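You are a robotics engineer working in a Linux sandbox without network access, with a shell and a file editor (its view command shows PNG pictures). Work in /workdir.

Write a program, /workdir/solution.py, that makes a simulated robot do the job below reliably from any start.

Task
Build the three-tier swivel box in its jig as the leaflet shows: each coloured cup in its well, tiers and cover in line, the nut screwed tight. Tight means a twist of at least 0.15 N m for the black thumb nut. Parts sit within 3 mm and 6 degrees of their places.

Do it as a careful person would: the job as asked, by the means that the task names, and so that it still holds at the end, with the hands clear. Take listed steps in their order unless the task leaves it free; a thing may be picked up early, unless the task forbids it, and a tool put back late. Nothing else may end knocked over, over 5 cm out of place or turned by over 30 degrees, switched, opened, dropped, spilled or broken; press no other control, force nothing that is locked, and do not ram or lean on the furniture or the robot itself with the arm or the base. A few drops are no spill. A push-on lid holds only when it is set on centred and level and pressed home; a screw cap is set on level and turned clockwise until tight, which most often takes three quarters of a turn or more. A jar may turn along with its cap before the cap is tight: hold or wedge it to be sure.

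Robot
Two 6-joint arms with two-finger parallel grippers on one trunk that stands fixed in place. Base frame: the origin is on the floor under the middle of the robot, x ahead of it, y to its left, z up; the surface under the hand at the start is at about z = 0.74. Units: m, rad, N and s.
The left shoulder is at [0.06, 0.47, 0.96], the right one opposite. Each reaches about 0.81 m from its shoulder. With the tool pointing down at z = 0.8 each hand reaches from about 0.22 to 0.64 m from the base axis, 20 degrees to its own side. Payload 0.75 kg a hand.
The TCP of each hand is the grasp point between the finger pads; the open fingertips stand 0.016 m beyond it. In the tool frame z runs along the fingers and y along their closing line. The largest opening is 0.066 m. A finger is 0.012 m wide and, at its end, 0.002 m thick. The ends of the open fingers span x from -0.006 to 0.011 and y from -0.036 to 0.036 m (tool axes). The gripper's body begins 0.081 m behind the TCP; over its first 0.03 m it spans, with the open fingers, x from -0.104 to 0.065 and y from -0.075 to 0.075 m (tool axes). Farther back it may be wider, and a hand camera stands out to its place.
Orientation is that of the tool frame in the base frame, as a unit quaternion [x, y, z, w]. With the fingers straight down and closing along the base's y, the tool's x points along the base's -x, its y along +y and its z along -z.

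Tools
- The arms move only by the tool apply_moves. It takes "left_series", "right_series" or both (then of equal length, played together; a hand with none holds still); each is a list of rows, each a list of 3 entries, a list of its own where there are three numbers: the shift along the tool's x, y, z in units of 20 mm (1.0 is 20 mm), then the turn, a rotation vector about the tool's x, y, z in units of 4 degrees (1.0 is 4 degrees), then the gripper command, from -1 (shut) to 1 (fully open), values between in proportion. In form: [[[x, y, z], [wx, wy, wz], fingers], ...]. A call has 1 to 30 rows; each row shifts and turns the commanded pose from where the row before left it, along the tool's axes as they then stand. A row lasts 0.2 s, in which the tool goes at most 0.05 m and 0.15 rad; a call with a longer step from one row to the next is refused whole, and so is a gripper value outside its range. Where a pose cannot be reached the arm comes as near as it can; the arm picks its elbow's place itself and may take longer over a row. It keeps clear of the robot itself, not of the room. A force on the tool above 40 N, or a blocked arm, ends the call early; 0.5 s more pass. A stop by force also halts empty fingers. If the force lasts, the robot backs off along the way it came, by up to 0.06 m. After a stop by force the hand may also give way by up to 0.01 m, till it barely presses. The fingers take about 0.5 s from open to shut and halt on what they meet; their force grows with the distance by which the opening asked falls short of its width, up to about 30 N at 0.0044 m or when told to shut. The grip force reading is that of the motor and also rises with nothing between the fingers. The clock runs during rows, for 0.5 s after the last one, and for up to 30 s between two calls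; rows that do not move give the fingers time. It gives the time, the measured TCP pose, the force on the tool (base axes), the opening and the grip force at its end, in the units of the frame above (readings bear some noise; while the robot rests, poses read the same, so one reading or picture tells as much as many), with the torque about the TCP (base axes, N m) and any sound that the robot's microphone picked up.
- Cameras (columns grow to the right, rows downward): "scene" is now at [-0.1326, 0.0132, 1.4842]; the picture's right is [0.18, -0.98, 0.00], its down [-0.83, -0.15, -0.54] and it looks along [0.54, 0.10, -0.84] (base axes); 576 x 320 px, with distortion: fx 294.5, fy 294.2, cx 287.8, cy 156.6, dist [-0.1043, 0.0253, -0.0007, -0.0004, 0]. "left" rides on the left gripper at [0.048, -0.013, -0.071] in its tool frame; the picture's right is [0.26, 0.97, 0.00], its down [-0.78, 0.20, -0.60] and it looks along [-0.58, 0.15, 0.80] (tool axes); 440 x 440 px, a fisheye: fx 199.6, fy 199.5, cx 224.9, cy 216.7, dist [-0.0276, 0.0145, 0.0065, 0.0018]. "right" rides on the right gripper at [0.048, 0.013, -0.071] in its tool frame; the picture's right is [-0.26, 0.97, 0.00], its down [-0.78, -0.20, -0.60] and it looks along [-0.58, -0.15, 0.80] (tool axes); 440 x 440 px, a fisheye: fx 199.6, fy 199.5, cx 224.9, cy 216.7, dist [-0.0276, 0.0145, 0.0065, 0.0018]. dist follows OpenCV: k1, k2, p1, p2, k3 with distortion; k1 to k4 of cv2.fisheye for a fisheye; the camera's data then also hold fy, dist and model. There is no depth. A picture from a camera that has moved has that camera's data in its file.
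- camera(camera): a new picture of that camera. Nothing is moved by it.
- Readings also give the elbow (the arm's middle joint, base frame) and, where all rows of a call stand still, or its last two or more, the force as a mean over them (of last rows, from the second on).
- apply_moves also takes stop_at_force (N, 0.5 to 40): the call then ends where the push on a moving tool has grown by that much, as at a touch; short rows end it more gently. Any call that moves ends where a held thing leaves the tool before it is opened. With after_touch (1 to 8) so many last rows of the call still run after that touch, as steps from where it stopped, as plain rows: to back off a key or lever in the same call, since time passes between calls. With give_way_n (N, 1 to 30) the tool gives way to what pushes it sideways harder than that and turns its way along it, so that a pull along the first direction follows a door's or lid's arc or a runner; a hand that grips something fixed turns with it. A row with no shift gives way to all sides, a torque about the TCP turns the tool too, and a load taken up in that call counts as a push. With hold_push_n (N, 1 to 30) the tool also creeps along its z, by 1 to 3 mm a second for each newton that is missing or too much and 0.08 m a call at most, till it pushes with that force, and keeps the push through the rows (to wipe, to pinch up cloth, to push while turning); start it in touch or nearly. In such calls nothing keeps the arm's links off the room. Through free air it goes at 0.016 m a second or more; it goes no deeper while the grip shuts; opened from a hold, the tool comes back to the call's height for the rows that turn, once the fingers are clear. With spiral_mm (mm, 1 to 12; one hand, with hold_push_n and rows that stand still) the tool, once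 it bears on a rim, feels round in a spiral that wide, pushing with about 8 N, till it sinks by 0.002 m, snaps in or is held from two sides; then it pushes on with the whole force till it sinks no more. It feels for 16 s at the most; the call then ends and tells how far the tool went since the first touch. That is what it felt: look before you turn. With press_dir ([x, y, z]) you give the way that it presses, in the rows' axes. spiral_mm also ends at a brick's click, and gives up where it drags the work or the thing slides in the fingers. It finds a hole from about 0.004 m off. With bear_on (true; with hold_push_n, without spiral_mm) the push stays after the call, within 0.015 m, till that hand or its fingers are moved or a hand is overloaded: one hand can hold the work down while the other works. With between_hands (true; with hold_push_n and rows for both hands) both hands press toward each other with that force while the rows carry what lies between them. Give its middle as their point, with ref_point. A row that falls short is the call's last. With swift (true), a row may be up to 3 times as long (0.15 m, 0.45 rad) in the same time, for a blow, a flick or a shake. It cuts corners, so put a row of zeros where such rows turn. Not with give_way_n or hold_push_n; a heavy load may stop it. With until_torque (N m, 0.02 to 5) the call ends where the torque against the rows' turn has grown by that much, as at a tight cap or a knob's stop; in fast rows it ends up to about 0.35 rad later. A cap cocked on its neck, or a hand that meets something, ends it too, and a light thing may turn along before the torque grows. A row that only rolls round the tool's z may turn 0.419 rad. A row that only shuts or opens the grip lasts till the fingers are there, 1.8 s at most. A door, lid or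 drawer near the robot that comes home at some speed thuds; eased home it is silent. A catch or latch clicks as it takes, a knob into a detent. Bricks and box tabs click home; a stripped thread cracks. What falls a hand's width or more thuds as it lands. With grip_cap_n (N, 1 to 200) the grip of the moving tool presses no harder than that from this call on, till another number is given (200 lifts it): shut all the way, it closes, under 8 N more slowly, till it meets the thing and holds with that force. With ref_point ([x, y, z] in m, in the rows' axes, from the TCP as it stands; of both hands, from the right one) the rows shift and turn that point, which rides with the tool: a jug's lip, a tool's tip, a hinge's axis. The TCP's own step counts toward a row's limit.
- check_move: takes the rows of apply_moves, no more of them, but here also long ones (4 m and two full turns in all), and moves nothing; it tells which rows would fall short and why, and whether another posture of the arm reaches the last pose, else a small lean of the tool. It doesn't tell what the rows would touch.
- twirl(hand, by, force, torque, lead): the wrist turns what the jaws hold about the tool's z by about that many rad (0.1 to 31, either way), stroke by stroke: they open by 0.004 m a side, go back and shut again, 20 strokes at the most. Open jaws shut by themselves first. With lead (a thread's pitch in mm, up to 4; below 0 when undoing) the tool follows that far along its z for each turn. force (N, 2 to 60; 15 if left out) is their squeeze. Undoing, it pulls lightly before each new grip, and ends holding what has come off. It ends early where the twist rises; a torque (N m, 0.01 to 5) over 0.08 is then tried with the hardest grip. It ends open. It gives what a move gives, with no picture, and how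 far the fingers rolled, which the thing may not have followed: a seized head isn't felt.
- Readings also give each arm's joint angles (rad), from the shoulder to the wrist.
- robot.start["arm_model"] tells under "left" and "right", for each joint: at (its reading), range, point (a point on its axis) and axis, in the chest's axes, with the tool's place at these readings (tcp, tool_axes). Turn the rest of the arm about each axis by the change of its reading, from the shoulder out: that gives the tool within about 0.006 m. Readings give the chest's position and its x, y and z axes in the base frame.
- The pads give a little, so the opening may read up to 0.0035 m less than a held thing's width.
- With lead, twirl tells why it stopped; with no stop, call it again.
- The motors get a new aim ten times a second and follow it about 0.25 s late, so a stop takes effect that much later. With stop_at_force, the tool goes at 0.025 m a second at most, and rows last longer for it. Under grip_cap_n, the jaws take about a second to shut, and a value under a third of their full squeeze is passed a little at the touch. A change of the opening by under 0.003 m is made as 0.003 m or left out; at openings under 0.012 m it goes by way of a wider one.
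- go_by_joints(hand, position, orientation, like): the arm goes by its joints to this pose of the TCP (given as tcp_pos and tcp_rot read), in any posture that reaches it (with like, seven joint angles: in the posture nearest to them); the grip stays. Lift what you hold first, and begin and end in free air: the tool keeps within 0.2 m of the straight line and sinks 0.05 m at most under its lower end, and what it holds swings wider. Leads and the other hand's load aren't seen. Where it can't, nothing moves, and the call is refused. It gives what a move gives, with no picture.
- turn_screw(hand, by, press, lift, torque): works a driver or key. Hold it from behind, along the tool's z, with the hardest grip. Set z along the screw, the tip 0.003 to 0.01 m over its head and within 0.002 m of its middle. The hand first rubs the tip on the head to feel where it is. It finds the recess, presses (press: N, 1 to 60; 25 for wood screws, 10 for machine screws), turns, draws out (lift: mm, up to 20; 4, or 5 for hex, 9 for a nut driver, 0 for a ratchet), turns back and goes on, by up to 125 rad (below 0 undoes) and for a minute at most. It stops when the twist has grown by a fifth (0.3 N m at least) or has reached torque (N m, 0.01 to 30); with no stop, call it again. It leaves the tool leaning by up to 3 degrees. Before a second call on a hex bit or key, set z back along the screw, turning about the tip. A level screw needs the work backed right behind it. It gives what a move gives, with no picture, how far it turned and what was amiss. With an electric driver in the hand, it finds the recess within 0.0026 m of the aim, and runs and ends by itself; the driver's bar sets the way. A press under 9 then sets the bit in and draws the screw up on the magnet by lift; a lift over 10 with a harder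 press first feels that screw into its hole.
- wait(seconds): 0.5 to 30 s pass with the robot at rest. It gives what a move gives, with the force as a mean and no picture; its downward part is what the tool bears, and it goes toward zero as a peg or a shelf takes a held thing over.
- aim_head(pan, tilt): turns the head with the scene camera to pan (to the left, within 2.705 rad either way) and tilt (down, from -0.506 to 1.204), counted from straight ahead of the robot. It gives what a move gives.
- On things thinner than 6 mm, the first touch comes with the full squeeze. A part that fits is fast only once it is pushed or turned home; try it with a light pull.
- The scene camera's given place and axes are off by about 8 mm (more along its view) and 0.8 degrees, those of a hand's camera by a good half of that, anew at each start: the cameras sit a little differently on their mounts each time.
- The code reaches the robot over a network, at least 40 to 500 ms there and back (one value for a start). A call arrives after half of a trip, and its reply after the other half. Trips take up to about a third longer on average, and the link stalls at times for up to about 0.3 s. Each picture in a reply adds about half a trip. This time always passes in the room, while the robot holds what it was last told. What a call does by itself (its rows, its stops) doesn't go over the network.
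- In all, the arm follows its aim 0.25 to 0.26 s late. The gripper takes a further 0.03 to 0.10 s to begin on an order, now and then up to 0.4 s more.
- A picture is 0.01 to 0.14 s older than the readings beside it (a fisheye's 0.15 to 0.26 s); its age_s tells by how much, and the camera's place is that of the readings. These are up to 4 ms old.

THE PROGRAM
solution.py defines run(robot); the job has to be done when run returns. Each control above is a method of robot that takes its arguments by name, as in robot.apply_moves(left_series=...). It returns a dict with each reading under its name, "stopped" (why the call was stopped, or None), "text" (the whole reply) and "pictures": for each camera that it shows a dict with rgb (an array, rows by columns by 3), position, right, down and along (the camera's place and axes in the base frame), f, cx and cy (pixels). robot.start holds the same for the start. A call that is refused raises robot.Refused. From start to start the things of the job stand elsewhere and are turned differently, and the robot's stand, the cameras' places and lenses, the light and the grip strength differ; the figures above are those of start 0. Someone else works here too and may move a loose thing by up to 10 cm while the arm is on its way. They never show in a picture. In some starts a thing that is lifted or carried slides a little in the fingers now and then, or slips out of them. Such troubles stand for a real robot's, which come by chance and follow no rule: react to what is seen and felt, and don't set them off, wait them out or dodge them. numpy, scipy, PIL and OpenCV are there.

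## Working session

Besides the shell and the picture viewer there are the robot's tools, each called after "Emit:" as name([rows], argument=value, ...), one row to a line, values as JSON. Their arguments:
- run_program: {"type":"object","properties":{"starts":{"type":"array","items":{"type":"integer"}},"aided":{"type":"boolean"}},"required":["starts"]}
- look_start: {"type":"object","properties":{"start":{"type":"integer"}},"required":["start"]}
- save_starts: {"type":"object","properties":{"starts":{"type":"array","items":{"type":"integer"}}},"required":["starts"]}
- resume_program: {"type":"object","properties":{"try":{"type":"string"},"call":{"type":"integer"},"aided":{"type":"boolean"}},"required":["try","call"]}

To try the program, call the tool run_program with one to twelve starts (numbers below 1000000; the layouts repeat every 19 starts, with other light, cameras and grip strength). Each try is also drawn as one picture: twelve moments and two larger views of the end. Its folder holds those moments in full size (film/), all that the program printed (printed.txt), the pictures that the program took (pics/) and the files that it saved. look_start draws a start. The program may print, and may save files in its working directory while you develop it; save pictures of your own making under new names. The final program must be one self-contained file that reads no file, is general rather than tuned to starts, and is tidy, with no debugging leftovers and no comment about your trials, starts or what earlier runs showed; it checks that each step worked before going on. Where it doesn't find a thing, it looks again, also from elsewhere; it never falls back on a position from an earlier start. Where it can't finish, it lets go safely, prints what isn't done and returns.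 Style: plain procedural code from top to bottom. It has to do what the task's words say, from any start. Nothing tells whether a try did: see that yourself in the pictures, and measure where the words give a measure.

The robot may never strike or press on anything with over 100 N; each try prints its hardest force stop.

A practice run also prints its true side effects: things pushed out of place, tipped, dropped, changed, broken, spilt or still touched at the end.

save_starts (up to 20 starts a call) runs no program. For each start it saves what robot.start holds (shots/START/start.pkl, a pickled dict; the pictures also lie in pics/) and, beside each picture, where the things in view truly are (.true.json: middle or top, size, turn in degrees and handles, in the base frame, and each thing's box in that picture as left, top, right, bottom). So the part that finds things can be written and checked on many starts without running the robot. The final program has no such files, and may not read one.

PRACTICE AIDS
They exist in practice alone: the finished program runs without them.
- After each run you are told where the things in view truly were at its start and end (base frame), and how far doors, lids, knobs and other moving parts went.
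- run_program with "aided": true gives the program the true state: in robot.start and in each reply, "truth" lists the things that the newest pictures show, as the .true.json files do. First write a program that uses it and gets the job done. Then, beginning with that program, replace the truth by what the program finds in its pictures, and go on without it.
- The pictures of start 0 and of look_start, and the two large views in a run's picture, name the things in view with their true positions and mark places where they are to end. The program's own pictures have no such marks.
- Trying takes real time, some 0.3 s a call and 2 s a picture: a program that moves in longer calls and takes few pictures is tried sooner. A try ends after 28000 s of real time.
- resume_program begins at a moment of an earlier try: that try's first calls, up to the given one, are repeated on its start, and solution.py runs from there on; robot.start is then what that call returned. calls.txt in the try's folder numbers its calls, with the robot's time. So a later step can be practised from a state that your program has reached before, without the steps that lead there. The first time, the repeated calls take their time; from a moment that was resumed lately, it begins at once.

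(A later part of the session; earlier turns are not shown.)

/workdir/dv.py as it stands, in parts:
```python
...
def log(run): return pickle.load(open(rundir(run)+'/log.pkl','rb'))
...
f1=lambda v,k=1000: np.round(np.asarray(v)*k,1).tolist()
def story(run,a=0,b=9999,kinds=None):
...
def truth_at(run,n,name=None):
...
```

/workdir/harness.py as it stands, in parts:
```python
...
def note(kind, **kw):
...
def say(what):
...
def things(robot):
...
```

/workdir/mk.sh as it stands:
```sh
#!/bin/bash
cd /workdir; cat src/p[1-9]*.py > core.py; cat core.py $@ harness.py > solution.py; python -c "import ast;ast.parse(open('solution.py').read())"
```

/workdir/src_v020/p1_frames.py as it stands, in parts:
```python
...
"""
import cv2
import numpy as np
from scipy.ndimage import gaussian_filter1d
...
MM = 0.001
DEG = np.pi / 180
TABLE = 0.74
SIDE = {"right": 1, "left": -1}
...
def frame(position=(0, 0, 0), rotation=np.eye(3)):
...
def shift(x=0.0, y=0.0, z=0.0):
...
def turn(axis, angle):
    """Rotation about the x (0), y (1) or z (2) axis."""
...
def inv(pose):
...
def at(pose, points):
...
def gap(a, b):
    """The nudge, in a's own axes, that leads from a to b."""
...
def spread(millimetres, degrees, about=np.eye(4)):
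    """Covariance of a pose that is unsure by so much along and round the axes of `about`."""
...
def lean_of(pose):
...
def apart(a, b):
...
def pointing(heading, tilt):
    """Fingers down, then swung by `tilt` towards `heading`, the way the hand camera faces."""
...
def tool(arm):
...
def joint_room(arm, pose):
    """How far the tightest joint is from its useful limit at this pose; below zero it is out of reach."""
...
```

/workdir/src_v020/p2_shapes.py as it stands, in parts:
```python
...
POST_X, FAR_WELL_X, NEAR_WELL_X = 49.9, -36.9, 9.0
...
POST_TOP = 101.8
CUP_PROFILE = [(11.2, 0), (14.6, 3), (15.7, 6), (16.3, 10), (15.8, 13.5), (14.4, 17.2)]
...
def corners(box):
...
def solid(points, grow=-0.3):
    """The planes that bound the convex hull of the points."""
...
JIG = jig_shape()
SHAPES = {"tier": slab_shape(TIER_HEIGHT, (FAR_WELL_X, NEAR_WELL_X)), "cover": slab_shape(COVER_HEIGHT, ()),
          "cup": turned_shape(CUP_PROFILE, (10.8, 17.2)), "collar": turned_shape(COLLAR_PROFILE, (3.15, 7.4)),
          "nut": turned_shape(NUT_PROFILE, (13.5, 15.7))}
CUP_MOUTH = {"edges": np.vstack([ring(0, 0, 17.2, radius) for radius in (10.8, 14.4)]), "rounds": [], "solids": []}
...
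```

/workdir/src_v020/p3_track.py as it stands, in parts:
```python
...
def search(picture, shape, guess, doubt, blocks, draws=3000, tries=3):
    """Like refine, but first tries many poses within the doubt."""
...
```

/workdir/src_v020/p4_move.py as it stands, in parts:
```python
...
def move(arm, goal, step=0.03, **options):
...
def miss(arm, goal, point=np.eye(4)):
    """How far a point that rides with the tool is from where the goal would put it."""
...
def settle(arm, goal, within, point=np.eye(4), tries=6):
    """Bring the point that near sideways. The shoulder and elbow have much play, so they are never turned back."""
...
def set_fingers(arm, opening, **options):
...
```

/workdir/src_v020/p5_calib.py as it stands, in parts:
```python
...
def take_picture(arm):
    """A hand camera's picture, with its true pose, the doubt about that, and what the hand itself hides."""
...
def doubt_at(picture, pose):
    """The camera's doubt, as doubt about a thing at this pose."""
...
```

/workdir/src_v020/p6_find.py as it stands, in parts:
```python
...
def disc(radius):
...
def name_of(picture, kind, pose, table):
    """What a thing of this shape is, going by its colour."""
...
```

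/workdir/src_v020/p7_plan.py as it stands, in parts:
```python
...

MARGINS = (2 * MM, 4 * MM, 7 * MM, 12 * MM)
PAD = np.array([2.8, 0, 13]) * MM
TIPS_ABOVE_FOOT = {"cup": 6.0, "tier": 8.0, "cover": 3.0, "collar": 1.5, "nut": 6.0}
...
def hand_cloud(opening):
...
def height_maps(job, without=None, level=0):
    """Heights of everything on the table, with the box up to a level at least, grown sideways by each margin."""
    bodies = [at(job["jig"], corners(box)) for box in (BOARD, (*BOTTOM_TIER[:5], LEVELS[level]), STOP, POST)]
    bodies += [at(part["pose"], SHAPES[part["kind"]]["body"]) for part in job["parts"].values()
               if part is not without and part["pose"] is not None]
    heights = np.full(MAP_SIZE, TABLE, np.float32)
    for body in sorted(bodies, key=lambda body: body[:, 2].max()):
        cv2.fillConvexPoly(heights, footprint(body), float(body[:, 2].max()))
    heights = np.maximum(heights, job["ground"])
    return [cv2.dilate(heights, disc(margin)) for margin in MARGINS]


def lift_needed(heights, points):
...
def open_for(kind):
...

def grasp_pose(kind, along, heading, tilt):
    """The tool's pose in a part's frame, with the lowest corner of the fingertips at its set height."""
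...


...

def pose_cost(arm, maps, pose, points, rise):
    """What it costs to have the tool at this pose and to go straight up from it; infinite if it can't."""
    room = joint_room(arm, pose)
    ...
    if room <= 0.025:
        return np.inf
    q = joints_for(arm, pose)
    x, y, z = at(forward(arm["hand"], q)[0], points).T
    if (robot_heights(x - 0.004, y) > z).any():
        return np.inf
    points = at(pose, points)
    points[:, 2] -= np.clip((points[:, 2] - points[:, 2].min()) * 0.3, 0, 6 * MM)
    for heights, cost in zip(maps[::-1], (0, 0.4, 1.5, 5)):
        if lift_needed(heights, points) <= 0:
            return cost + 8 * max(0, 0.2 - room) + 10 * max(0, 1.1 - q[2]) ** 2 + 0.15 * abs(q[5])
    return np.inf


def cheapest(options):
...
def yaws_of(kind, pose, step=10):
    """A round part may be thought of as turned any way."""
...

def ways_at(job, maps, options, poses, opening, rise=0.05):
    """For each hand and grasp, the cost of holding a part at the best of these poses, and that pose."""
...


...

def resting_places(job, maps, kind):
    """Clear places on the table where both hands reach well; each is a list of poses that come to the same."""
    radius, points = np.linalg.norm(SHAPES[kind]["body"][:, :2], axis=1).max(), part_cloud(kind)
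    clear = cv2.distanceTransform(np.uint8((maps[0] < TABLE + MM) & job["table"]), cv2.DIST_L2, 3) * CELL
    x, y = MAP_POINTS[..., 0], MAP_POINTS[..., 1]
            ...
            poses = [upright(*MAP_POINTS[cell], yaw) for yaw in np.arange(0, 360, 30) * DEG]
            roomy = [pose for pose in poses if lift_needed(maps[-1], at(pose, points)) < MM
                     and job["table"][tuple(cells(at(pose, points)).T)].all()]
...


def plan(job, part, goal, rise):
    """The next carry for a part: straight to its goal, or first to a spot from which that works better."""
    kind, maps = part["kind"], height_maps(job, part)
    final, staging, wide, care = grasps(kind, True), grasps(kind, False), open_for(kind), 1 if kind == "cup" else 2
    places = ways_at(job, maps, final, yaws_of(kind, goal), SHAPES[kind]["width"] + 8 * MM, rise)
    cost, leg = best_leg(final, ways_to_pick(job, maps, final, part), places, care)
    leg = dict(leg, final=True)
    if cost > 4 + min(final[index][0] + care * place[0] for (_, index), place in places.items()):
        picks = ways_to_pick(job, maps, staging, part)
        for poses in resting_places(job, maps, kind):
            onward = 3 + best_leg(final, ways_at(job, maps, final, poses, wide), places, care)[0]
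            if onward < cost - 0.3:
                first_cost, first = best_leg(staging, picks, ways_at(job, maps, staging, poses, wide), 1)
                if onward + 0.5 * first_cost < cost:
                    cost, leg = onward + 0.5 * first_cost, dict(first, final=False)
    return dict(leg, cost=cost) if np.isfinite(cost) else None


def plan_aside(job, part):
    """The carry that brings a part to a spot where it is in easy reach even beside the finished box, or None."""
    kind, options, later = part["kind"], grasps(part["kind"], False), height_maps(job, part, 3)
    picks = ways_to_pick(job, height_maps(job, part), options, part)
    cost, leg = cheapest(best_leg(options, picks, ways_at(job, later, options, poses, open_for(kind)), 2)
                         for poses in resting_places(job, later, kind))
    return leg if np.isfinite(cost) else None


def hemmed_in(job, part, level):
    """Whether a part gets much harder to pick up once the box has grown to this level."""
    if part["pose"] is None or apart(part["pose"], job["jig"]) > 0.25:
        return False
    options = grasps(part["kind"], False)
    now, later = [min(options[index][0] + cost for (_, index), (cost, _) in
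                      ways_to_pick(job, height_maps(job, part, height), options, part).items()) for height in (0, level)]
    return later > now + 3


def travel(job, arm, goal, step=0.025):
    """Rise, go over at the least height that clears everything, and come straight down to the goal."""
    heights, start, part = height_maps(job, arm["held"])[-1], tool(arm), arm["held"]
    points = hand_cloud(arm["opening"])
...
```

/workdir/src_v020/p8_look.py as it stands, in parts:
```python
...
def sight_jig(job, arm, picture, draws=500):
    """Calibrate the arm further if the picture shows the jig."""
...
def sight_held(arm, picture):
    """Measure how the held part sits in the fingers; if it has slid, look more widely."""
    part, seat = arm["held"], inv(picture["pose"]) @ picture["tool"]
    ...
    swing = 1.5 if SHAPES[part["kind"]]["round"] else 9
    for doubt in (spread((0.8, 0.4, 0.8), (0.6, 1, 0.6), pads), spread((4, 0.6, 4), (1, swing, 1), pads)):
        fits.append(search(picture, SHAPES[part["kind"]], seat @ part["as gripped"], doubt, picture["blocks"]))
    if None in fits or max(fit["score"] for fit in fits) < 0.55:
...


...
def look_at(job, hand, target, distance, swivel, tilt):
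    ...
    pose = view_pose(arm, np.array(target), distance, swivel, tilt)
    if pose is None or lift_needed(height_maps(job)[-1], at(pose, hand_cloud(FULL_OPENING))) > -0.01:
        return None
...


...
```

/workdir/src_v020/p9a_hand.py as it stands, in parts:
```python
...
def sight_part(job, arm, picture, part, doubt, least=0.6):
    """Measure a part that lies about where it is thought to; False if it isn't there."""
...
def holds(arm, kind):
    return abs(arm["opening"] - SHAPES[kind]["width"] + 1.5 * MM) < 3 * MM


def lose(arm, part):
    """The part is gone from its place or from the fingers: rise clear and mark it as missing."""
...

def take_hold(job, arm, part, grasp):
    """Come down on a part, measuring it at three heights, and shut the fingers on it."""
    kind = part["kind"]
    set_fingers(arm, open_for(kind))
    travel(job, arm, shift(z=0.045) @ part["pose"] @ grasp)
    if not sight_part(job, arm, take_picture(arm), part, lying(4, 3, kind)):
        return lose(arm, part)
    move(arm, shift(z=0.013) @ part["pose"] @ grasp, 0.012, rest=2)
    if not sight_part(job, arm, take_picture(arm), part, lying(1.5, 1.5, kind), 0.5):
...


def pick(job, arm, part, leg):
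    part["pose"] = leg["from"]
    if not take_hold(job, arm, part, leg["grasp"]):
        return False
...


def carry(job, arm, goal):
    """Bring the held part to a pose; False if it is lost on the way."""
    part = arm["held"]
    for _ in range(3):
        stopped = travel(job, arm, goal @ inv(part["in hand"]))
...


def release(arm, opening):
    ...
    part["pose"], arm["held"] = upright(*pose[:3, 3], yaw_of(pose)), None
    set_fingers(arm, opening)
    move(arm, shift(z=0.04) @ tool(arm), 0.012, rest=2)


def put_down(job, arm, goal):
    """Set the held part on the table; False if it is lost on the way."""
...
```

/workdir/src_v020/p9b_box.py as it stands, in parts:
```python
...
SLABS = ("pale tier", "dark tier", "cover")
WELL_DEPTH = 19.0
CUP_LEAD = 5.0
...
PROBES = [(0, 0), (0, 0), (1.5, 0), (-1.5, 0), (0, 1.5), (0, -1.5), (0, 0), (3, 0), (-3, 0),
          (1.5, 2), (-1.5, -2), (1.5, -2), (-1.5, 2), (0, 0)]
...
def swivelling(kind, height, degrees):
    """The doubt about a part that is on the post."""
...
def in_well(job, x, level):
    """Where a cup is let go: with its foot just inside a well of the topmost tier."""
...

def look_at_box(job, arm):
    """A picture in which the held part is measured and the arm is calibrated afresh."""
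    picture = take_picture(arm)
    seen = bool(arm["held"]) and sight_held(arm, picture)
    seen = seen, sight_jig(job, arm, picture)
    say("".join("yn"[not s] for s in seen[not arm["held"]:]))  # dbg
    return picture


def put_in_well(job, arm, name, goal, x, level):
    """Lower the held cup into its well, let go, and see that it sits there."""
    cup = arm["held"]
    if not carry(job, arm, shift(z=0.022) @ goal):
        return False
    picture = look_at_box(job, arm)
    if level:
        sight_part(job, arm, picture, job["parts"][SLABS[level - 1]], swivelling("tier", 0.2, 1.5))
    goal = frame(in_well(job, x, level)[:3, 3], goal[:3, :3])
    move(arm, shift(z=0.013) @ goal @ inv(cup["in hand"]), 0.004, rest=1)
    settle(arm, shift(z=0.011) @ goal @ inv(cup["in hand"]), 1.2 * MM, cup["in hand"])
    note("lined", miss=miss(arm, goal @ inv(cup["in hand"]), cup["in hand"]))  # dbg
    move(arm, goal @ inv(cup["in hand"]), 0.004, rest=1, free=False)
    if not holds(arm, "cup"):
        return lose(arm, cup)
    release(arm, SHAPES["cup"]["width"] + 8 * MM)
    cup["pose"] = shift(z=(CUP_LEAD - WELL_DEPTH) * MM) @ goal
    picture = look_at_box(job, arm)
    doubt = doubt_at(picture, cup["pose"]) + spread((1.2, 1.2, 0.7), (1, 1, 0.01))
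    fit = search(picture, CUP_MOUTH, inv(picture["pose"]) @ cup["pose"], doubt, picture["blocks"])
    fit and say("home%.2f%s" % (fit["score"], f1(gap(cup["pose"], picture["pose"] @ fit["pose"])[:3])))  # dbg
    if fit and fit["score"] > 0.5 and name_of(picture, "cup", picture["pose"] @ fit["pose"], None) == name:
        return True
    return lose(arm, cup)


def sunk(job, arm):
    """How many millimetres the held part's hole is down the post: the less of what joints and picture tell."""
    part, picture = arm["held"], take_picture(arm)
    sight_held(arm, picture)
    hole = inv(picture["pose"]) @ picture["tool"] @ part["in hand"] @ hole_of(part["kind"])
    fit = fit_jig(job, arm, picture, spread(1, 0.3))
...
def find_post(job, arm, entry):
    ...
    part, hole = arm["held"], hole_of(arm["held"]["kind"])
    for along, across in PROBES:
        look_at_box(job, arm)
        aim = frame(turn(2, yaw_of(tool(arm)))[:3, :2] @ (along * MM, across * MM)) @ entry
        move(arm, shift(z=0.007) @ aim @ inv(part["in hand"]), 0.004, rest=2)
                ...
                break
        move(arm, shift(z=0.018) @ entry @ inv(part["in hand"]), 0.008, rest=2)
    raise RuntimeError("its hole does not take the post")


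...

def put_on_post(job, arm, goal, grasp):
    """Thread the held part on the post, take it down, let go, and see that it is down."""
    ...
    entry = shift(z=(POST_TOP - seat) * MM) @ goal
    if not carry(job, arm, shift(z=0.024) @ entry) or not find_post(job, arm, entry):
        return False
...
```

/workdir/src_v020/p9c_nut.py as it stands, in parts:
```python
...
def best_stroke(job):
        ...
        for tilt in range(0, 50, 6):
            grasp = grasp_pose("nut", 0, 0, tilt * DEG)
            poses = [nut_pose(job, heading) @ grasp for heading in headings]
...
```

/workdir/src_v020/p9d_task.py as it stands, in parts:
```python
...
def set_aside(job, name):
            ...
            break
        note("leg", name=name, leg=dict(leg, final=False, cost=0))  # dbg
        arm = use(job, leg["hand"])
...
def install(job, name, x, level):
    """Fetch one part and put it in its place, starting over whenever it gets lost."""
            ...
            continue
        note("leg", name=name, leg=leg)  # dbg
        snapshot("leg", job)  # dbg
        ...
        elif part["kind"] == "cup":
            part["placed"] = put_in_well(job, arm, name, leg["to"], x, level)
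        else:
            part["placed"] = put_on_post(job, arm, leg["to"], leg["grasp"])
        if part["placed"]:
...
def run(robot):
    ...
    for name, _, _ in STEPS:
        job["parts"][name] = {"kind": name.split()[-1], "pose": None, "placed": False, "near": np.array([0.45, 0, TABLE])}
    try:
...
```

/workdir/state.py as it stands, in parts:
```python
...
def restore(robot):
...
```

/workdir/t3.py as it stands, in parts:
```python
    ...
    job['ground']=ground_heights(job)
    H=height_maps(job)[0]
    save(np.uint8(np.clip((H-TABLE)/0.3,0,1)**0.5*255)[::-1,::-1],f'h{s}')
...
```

```bash
cd /workdir && python - <<'E'
import re
def sub(path,a,b,count=1):
    s=open(path).read(); assert a in s,(path,a[:60]); open(path,'w').write(s.replace(a,b,count))
def between(path,a,b,new):
    s=open(path).read(); i=s.index(a); j=s.index(b,i) if b else len(s); open(path,'w').write(s[:i]+new+s[j:])
P='src/p7_plan.py'
sub(P,'''MARGINS = (2 * MM, 4 * MM, 7 * MM, 12 * MM)
''','''# Margins round the hand, sideways and below it, and what it costs to have no more than that.
MARGINS = ((12, 6, 0), (7, 6, 0.5), (4, 4, 2), (2, 2, 6), (0, 0, 12))
''')
sub(P,'disc(margin)) for margin in MARGINS]','disc(margin * MM)) for margin, _, _ in MARGINS]')
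between(P,'def grasp_pose(','def pose_cost(','''def grasp_pose(kind, tilt, along=0, heading=0, roll=0, higher=0):
    """The tool's pose in a part's frame, with the lowest corner of the fingertips at its set height."""
    height = TIPS_ABOVE_FOOT[kind] + higher + 3 * np.cos(tilt * DEG) + 5 * abs(np.sin(tilt * DEG))
    height += 0.4 * SHAPES[kind]["width"] / MM * abs(np.sin(roll * DEG))
    return (shift(along * MM, 0, height * MM) @ turn(2, heading * DEG) @ turn(0, roll * DEG) @ pointing(0, tilt * DEG)
            @ frame(-PAD))


def ways_to_hold(kind, purpose):
    """The ways to hold a part: "final" ones to put it in, "plain" and "awkward" ones just to shift it.

    What slides down the post is held at its hole, or it would jam.
    """
    slab, final, awkward = not SHAPES[kind]["round"], purpose == "final", purpose == "awkward"
    tilts = range(-24, 50, 6) if not slab else range(-48, 55, 6) if final else range(-30 if awkward else -15, 50, 15)
    alongs = [0] if not slab else [POST_X - 1] if final else [-45, -25, 0, 25, 45] if awkward else [-25, 0, 25]
    rolls = [0] if not awkward else [-6, 0, 6] if slab else [-12, 0, 12]
    fair = 30 if slab else 19 if final and kind != "cup" else 25
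    ways = []
    for hand, tilt, along, heading, roll, higher in product(SIDE, tilts, alongs, [0, 180] if slab else [0], rolls,
                                                            [0, 7] if awkward and kind == "tier" else [0]):
        cost = (tilt / fair) ** 2 + abs(along) / 100 + 1.5 * awkward + 1.5 * bool(roll) + higher / 10
        cost += slab * (0.5 * (tilt < 0) + 1.5 * (final and not heading))
        ways.append({"cost": cost, "hand": hand, "grasp": grasp_pose(kind, tilt, along, heading, roll, higher),
                     "opening": open_for(kind) - 7 * MM * awkward, "final": final})
    return ways


''')
between(P,'    points = at(pose, points)\n    points[:, 2] -=','    return np.inf\n\n\ndef cheapest','''    points = at(pose, points)
    slack = 0.3 * (points[:, 2] - points[:, 2].min())
    for heights, (_, below, cost) in zip(maps, MARGINS):
        if lift_needed(heights, points - np.outer(slack.clip(0, below * MM), (0, 0, 1))) <= 0:
            return cost + 8 * max(0, 0.2 - room) + 10 * max(0, 1.1 - q[2]) ** 2 + 0.15 * abs(q[5])
''')
between(P,'def ways_at(','def resting_places(','''def reaching(job, maps, ways, end, poses, care=1, rise=0.05, closer=0):
    """Those of the ways that can also hold the part at one of these poses, which becomes their end; cheapest first."""
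    longer = []
    for way in ways:
        arm, points = job["arms"][way["hand"]], hand_cloud(way["opening"] - closer)
        cost, pose = cheapest((pose_cost(arm, maps, pose @ way["grasp"], points, rise), pose) for pose in poses)
        if np.isfinite(cost):
            longer.append({**way, "cost": way["cost"] + care * cost, end: pose})
    return sorted(longer, key=lambda way: way["cost"])


def least(ways):
    return ways[0]["cost"] if ways else np.inf


def picking(job, maps, ways, part):
    return reaching(job, maps, ways, "from", yaws_of(part["kind"], part["pose"], 5))


def ways_out(job, maps, part):
    """The best ways to pick a part up only to set it down elsewhere."""
    ways = picking(job, maps, ways_to_hold(part["kind"], "plain"), part)
    if least(ways) > 3:
        ways += picking(job, maps, ways_to_hold(part["kind"], "awkward"), part)
    return sorted(ways, key=lambda way: way["cost"])[:30]


''')
sub(P,'(maps[0] < TABLE + MM)','(maps[-2] < TABLE + MM)')
sub(P,'lift_needed(maps[-1], at(pose, points)) < MM','lift_needed(maps[0], at(pose, points)) < MM')
between(P,'def plan(job','def travel(','''def plan(job, part, goal, rise):
    """The next carry for a part: straight to its goal, or first to a spot from which that works better."""
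    kind, maps = part["kind"], height_maps(job, part)
    finals = reaching(job, maps, ways_to_hold(kind, "final"), "to", yaws_of(kind, goal), 1 if kind == "cup" else 2, rise,
                      8 * MM)
    legs = picking(job, maps, finals, part)
    cost = least(legs)
    if cost > 4 + least(finals):
        outs = ways_out(job, maps, part)
        for poses in resting_places(job, maps, kind):
            onward = 3 + least(reaching(job, maps, finals, "from", poses))
            firsts = reaching(job, maps, outs, "to", poses) if onward < cost - 0.3 else []
            if onward + 0.5 * least(firsts) < cost:
                cost, legs = onward + 0.5 * least(firsts), firsts
    return legs[0] if legs else None


def plan_aside(job, part):
    """The carry that brings a part to a spot where it is in easy reach even beside the finished box, or None."""
    outs, later = ways_out(job, height_maps(job, part), part), height_maps(job, part, 3)
    legs = min((reaching(job, later, outs, "to", poses, 2) for poses in resting_places(job, later, part["kind"])),
               key=least, default=[])
    return legs[0] if legs else None


def hemmed_in(job, part, level):
    """Whether a part gets much harder to pick up once the box has grown to this level."""
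    if part["pose"] is None or apart(part["pose"], job["jig"]) > 0.25:
        return False
    now, later = [least(picking(job, height_maps(job, part, height), ways_to_hold(part["kind"], "plain"), part))
                  for height in (0, level)]
    return later > min(now + 3, 9)


''')
sub(P,'height_maps(job, arm["held"])[-1]','height_maps(job, arm["held"])[0]')
sub('src/p8_look.py','height_maps(job)[-1]','height_maps(job)[0]')
sub('src/p1_frames.py','import cv2\n','from itertools import product\n\nimport cv2\n')
sub('src/p9c_nut.py','grasp_pose("nut", 0, 0, tilt * DEG)','grasp_pose("nut", tilt)')
sub('src/p9d_task.py','note("leg", name=name, leg=dict(leg, final=False, cost=0))','note("leg", name=name, leg=leg)')
sub('src/p8_look.py','''    for doubt in (spread((0.8, 0.4, 0.8), (0.6, 1, 0.6), pads), spread((4, 0.6, 4), (1, swing, 1), pads)):
''','''    firm = spread((0.8, 0.4, 0.8), (0.6, 1, 0.6), pads)
    for doubt in (firm, firm + spread((0.8, 0, 0.8), (0, swing, 0), pads) + spread((0, 0, 5), 0)):
''')
sub('src/p8_look.py','if it has slid, look more widely."""','it may have slid down or swung about the pads."""')
E
./mk.sh; time python t15.py 020
```

```text
229 True  red:r18/1 yel:l18/1 pal:l-36/4 gre:r18/1 ora:r12/1 dar:r6/1 blu:l12/0 pur:r18/1 cov:r6/1 col:r0/2 nut:r6/0 screw r0/240 15s
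231 True  red:r30/2 yel:r30/2 pal>l0:r0/1 gre:l30/2 ora:r0/0 dar:rP12/4 blu:l-24/2 pur:l30/2 cov:r-12/2 col:r-12/7 nut:r0/0 screw r0/240 13s
236 True  red:l-24/2 yel:r-18/1 [aside col l36] pal>l0:r18/1 gre:r24/2 ora:r30/2 dar>r0:r18/1 blu:l-24/1 pur:l30/2 cov:r18/2 col:r12/2 nut:r12/1 screw r18/135 11s
237 True  red:l-12/1 yel:l18/1 pal:l-36/4 gre:l18/1 ora:l18/1 dar:r30/3 blu:l-24/6 pur:l18/1 cov:r36/3 col:r24/3 nut:r24/2 screw r30/100 10s
238 True  red:l36/3 yel:r30/2 pal:r42/4 gre:r18/1 ora:r-12/3 dar:r12/1 blu:l30/2 pur:l42/3 cov:r12/1 col:r6/1 nut:r12/1 screw r0/240 7s
241 True  red:r6/0 yel:r30/2 pal>r15:r6/1 gre:l36/3 ora>l0:r0/0 dar:r0/1 blu:r6/0 pur:r36/3 cov:r0/1 col:r-12/1 nut:r0/0 screw r0/240 13s
242 True  red:r6/0 yel:r0/0 pal:r0/1 gre:l36/4 ora:r30/2 dar:r0/1 blu:r12/0 pur>l6:r6/0 cov:r0/1 col:r-12/3 nut:r0/0 screw r0/240 12s
243 True  red:r18/1 yel:l30/4 pal>l15:r6/1 gre:r18/1 ora:l24/1 dar:r6/1 blu:l12/1 pur:l24/1 cov:r6/1 col:r-6/2 nut:r6/0 screw r0/240 8s
245 True  red:r36/3 yel:l42/4 pal>l0:r36/3 gre:r18/1 ora:r18/1 dar:r6/1 blu:r18/1 pur:l42/4 cov:r12/1 col>l12:r6/2 nut:r6/0 screw r0/240 10s
246 True  red:r12/0 yel:r6/0 [aside dar r15] pal>r15:r0/1 gre:l6/0 ora:l12/1 dar:r0/1 blu:l6/0 pur:l12/1 cov:r0/1 col:r0/1 nut:l24/2 screw r0/240 16s
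real	1m57.638s
user	1m56.112s
sys	0m0.433s
```

```bash
cd /workdir && cat > ed.py <<'E'
def sub(path,a,b,count=1):
    path='src/'+path+'.py'; s=open(path).read(); assert a in s,(path,a[:60]); open(path,'w').write(s.replace(a,b,count))
def between(path,a,b,new):
    path='src/'+path+'.py'; s=open(path).read(); i=s.index(a); j=s.index(b,i) if b else len(s); open(path,'w').write(s[:i]+new+s[j:])
E
python - <<'E'
from ed import *
H='p9a_hand'; B='p9b_box'; T='p9d_task'
sub(H,'abs(arm["opening"] - SHAPES[kind]["width"] + 1.5 * MM) < 3 * MM','-4.5 * MM < arm["opening"] - SHAPES[kind]["width"] < 4 * MM')
sub(H,'def take_hold(job, arm, part, grasp):','def take_hold(job, arm, part, grasp, opening):')
sub(H,'''    set_fingers(arm, open_for(kind))
    travel(job, arm, shift(z=0.045)''','''    set_fingers(arm, opening)
    travel(job, arm, shift(z=0.045)''')
sub(H,'shift(z=0.013) @ part["pose"] @ grasp','shift(z=0.015) @ part["pose"] @ grasp')
sub(H,'take_hold(job, arm, part, leg["grasp"])','take_hold(job, arm, part, leg["grasp"], leg["opening"])')
between(H,'def put_down(',None,'''def put_down(job, arm, goal, measure=True):
    """Set the held part on the table; False if it is lost on the way."""
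    part = arm["held"]
    if not carry(job, arm, shift(z=0.02) @ goal):
        return False
    if measure:
        sight_held(arm, take_picture(arm))
    move(arm, shift(z=-0.003) @ goal @ inv(part["in hand"]), 0.005, rest=1, free=False)
    release(arm, open_for(part["kind"]))
    part["pose"] = goal
    return True


def bring_over(job, arm, leg, height):
    """Carry the held part to a height over its goal. If it has slid too far to go on with, it is put back."""
    part = arm["held"]
    if not carry(job, arm, shift(z=height) @ leg["to"]):
        return False
    picture = take_picture(arm)
    seen = sight_held(arm, picture)
    sight_jig(job, arm, picture)
    swung = lean_of(leg["to"] @ leg["grasp"] @ part["in hand"]) > 14 * DEG
    if (seen and not swung and joint_room(arm, leg["to"] @ inv(part["in hand"])) > -0.04) or part["put back"] > 1:
        return True
    say("PUTBACK %s %s" % (seen, swung))  # dbg
    part["put back"] += 1
    part["in hand"] = inv(leg["grasp"])
    put_down(job, arm, leg["from"], measure=False)
    return False


''')
between(B,'def look_at_box(','def sunk(','''def look_at_box(job, arm):
    """A picture in which the held part is measured and the arm is calibrated afresh."""
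    picture = take_picture(arm)
    if arm["held"]:
        sight_held(arm, picture)
    sight_jig(job, arm, picture)
    return picture


def cocked(seat, heading):
    """The pose of a cup that is caught askew in its well, with its rim highest towards a heading."""
    middle = shift(z=8.6 * MM)
    return shift(z=4.9 * MM) @ seat @ middle @ turn(2, heading) @ turn(1, -35 * DEG) @ inv(middle)


def sight_in_well(job, arm, name, seat):
    """The pose of a cup in its well, be it level or cocked; None if it isn't seen there."""
    picture = look_at_box(job, arm)
    camera = inv(picture["pose"])
    blocks = picture["blocks"] + [(camera @ job["jig"], planes) for planes in JIG["solids"][2:]]
    doubt = doubt_at(picture, seat) + spread((1.2, 1.2, 0.7), (1, 1, 0.01))
    fits = [search(picture, CUP_MOUTH, camera @ seat, doubt, blocks)]
    blocks.append((camera @ seat, solid(corners((-40, 40, -40, 40, 0, WELL_DEPTH)))))
    shape, doubt = dict(SHAPES["cup"], edges=CUP_MOUTH["edges"]), spread(1, (6, 6, 0.01), shift(z=8.6 * MM))
    fits += [search(picture, shape, camera @ cocked(seat, heading), doubt, blocks, 300, 1)
             for heading in np.arange(0, 360, 30) * DEG]
    fit = max(filter(None, fits), key=evidence, default=None)
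    fit and say("%s%.2f%s" % ("home" if fit is fits[0] else "COCKED", fit["score"], f1(gap(seat, picture["pose"] @ fit["pose"])[:3])))  # dbg
    if fit and fit["score"] > 0.45 and name_of(picture, "cup", picture["pose"] @ fit["pose"], None) == name:
        return picture["pose"] @ fit["pose"]
    return None


def press_level(arm, seat, pose):
    """Press the high side of a cocked cup down with the shut fingertips."""
    start, high = tool(arm), -pose[:2, 2] / np.hypot(*pose[:2, 2])
    tip = min((start[:3, :3] @ (x * MM, 0, 16 * MM) for x in (-2, 7.9)), key=lambda corner: corner[2])
    touch = frame(seat[:3, 3] + np.r_[10.5 * high, CUP_PROFILE[-1][1] - 2] * MM - tip, start[:3, :3])
    set_fingers(arm, 0)
    move(arm, shift(z=0.02) @ touch, 0.008, rest=2)
    settle(arm, shift(z=0.018) @ touch, MM, tries=3)
    move(arm, touch, 0.003, rest=2, free=False)
    note("down", miss=miss(arm, touch))  # dbg
    move(arm, shift(z=0.02) @ touch, 0.008)
    move(arm, start, 0.01, rest=1)
    set_fingers(arm, open_for("cup"))


def lower_cup(job, arm, goal, x, level):
    """Bring the held cup's foot down into its well; gives the goal as it was last measured."""
    cup = arm["held"]
    for _ in range(3):
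        move(arm, shift(z=0.015) @ goal @ inv(cup["in hand"]), 0.004, rest=2)
        picture = look_at_box(job, arm)
        if level:
            sight_part(job, arm, picture, job["parts"][SLABS[level - 1]], swivelling("tier", 0.2, 1.5))
        goal = frame(in_well(job, x, level)[:3, 3], goal[:3, :3])
        settle(arm, shift(z=0.011) @ goal @ inv(cup["in hand"]), 0.9 * MM, cup["in hand"])
        note("lined", miss=miss(arm, goal @ inv(cup["in hand"]), cup["in hand"]))  # dbg
        move(arm, shift(z=-0.003) @ goal @ inv(cup["in hand"]), 0.004, rest=2, free=False)
        note("down", miss=miss(arm, goal @ inv(cup["in hand"]), cup["in hand"]))  # dbg
        if not holds(arm, "cup") or miss(arm, goal @ inv(cup["in hand"]), cup["in hand"])[2] < 2.5 * MM:
            break
        move(arm, shift(z=0.022) @ goal @ inv(cup["in hand"]), 0.008, rest=1)
    return goal


def put_in_well(job, arm, name, leg, x, level):
    """Lower the held cup into its well, let go, and see that it sits level there."""
    cup = arm["held"]
    if not bring_over(job, arm, leg, 0.024):
        return False
    seat = shift(z=(CUP_LEAD - WELL_DEPTH) * MM) @ lower_cup(job, arm, leg["to"], x, level)
    if holds(arm, "cup"):
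        release(arm, SHAPES["cup"]["width"] + 8 * MM)
    else:
        lose(arm, cup)
    cup["pose"] = seat
    return settle_cup(job, arm, name)


def settle_cup(job, arm, name):
    """See that a cup is in its well, and press it level if it is cocked."""
    cup = job["parts"][name]
    for _ in range(4):
        pose = sight_in_well(job, arm, name, cup["pose"])
        if pose is None:
            move(arm, shift(z=0.015) @ tool(arm), 0.01, rest=2)
        elif lean_of(pose) > 12 * DEG:
            press_level(arm, cup["pose"], pose)
        else:
            return True
    if pose is None:
        return lose(arm, cup)
    raise RuntimeError(f"the {name} stays cocked in its well")


''')
sub(B,'''def put_on_post(job, arm, goal, grasp):''','''def put_on_post(job, arm, leg):''')
sub(B,'''    part = arm["held"]
    kind, seat = part["kind"], (goal''','''    part, goal = arm["held"], leg["to"]
    kind, seat = part["kind"], (goal''')
sub(B,'if not carry(job, arm, shift(z=0.024) @ entry) or not','if not bring_over(job, arm, leg, (POST_TOP - seat + 24) * MM) or not')
sub(B,'take_hold(job, arm, part, grasp)','take_hold(job, arm, part, leg["grasp"], leg["opening"])')
sub(B,'''    for along, across in PROBES:
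        look_at_box(job, arm)
''','''    for along, across in PROBES:
''')
sub(B,'''        move(arm, shift(z=0.018) @ entry @ inv(part["in hand"]), 0.008, rest=2)
''','''        move(arm, shift(z=0.018) @ entry @ inv(part["in hand"]), 0.008, rest=2)
        look_at_box(job, arm)
''')
sub(T,'put_in_well(job, arm, name, leg["to"], x, level)','put_in_well(job, arm, name, leg, x, level)')
sub(T,'put_on_post(job, arm, leg["to"], leg["grasp"])','put_on_post(job, arm, leg)')
sub(T,'''"placed": False, "near": np.array([0.45, 0, TABLE])}''','''"placed": False, "put back": 0,
                              "near": np.array([0.45, 0, TABLE])}''')
E
python - <<'E'
from dv import *
L=log('020_start238')
print([(e['tag'],e['n']) for e in L if e['kind']=='snap'])
print(truth_at('020_start238',200,'cup'))
E
```

```text
[('surveyed', 38), ('leg', 38), ('leg', 56), ('leg', 80), ('entered', 101), ('leg', 111), ('leg', 128), ('leg', 148), ('entered', 167), ('leg', 174), ('leg', 183), ('leg', 200), ('trouble', 282)]
[('uered cup', [0.501, -0.033, 0.756], 121.0, 0), ('uered cup', [0.5, -0.078, 0.756], -93.0, 0), ('uered cup', [0.498, -0.032, 0.779], 108.0, 0), ('uered cup', [0.497, -0.079, 0.779], 33.0, 0), ('uered cup', [0.499, -0.034, 0.808], 54.0, 35), ('uered cup', [0.488, 0.3, 0.748], -118.0, 0)]
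```

```bash
cd /workdir && python resume.py 020_start238 leg -1 && cat > x1.py <<'E'


def run(robot):
    job = restore(robot)
    for p in job["parts"].values(): p["put back"] = 0
    arm = job["arms"]["left"]
    print(settle_cup(job, arm, "blue cup"))
    print([(t["centre"], t["tilt"]) for t in things(robot) if "cup" in t["name"]])
    install(job, "purple cup", NEAR_WELL_X, 2)
    print([(t["centre"], t["tilt"]) for t in things(robot) if "cup" in t["name"]])
E
./mk.sh state.py x1.py
```

```text
resume at 200
```

Emit:
resume_program(try="020_start238", call=200, aided=true)

```text
start 238: the program ran to its end; ended at 440 s after 35 calls; force stops 0; side effects: none; picture: runs/021_start238/film.png
truly, at the start (base frame, m): pale tier middle [0.432, 0.149, 0.751], turned -100.0 degrees; dark tier middle [0.552, -0.271, 0.751], turned -83.0 degrees; swivel cover middle [0.369, -0.322, 0.746], turned 91.0 degrees; little lacquered cup middle [0.351, 0.273, 0.748], turned 35.0 degrees; little lacquered cup middle [0.342, 0.135, 0.748], turned -106.0 degrees; little lacquered cup middle [0.377, 0.035, 0.748], turned 124.0 degrees; little lacquered cup middle [0.567, -0.136, 0.748], turned -52.0 degrees; little lacquered cup middle [0.579, 0.116, 0.748], turned 89.0 degrees; little lacquered cup middle [0.488, 0.3, 0.748], turned -118.0 degrees; brass collar middle [0.478, -0.229, 0.744], turned 84.0 degrees; black thumb nut middle [0.64, -0.312, 0.752], turned -177.0 degrees; bottom tier middle [0.5, -0.07, 0.793], turned -90.0 degrees
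truly, at the end (base frame, m): pale tier middle [0.498, -0.069, 0.778], turned -88.0 degrees; dark tier middle [0.496, -0.069, 0.801], turned -85.0 degrees; swivel cover middle [0.369, -0.322, 0.746], turned 91.0 degrees; little lacquered cup middle [0.493, -0.033, 0.802], turned 61.0 degrees; little lacquered cup middle [0.497, -0.079, 0.802], turned -82.0 degrees; brass collar middle [0.478, -0.229, 0.744], turned 84.0 degrees; black thumb nut middle [0.64, -0.312, 0.752], turned -177.0 degrees; bottom tier middle [0.5, -0.07, 0.793], turned -90.0 degrees; leaflet middle [0.75, -0.008, 0.873], turned -90.0 degrees; grooved post middle [0.55, -0.562, 0.797], turned -90.0 degrees; stepped roof middle [0.4, -0.69, 0.769], turned -90.0 degrees; grooved post middle [0.55, -0.628, 0.797], turned 0.0 degrees
truly, parts that move: door lever turns from 0 (shut) to 40 (open) degrees: -0 at the start, -0 to -0 on the way, -0 at the end
True
[([0.501, -0.033, 0.756], 0), ([0.5, -0.077, 0.756], 0), ([0.497, -0.032, 0.779], 0), ([0.497, -0.079, 0.779], 0), ([0.493, -0.033, 0.802], 0), ([0.488, 0.3, 0.748], 0)]
[([0.501, -0.033, 0.756], 0), ([0.5, -0.077, 0.756], 0), ([0.497, -0.032, 0.779], 0), ([0.497, -0.079, 0.779], 0), ([0.493, -0.033, 0.802], 0), ([0.497, -0.079, 0.802], 0)]
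calls 235 t 439.4 cpu 3
```

```bash
cd /workdir && python - <<'E'
from dv import *
story('021_start238')
for n in (201,205,207,209,210): print(n,truth_at('021_start238',n,'cup')[-2], truth_at('021_start238',n,'dark'))
E
```

```text
 COCKED0.74[5.2,-2.1,8.6] D[2.7,-0.9,5.8] home0.86[-2.2,-3.2,0.6]
210 purple cup l  t42 c3.4: p0.84/2.0,0.9 p0.77/1.1,0.6 p0.71/0.6,0.6 G[-0.3,0.2,-0.9] SLID[-1.9,0.5,-1.9][-0.2,3.3,-0.0] p0.73/2.1,-0.7 L@231[1.5,-0.7,15.6] D[-0.7,-0.4,-0.6] home0.86[0.5,-0.8,0.7]
201 ('uered cup', [0.499, -0.034, 0.808], 54.0, 35) [('dark tier', [0.498, -0.069, 0.801], -89.0, 0)]
205 ('uered cup', [0.499, -0.034, 0.808], 54.0, 35) [('dark tier', [0.498, -0.069, 0.801], -89.0, 0)]
207 ('uered cup', [0.493, -0.033, 0.802], 61.0, 0) [('dark tier', [0.496, -0.069, 0.801], -86.0, 0)]
209 ('uered cup', [0.493, -0.033, 0.802], 61.0, 0) [('dark tier', [0.496, -0.069, 0.801], -86.0, 0)]
210 ('uered cup', [0.493, -0.033, 0.802], 61.0, 0) [('dark tier', [0.496, -0.069, 0.801], -86.0, 0)]
```

```bash
cd /workdir && python - <<'E'
from ed import *
sub('p9b_box','swivelling("tier", 0.2, 1.5)','swivelling("tier", 0.2, 2)')
E
./mk.sh
```

```text
(no output)
```

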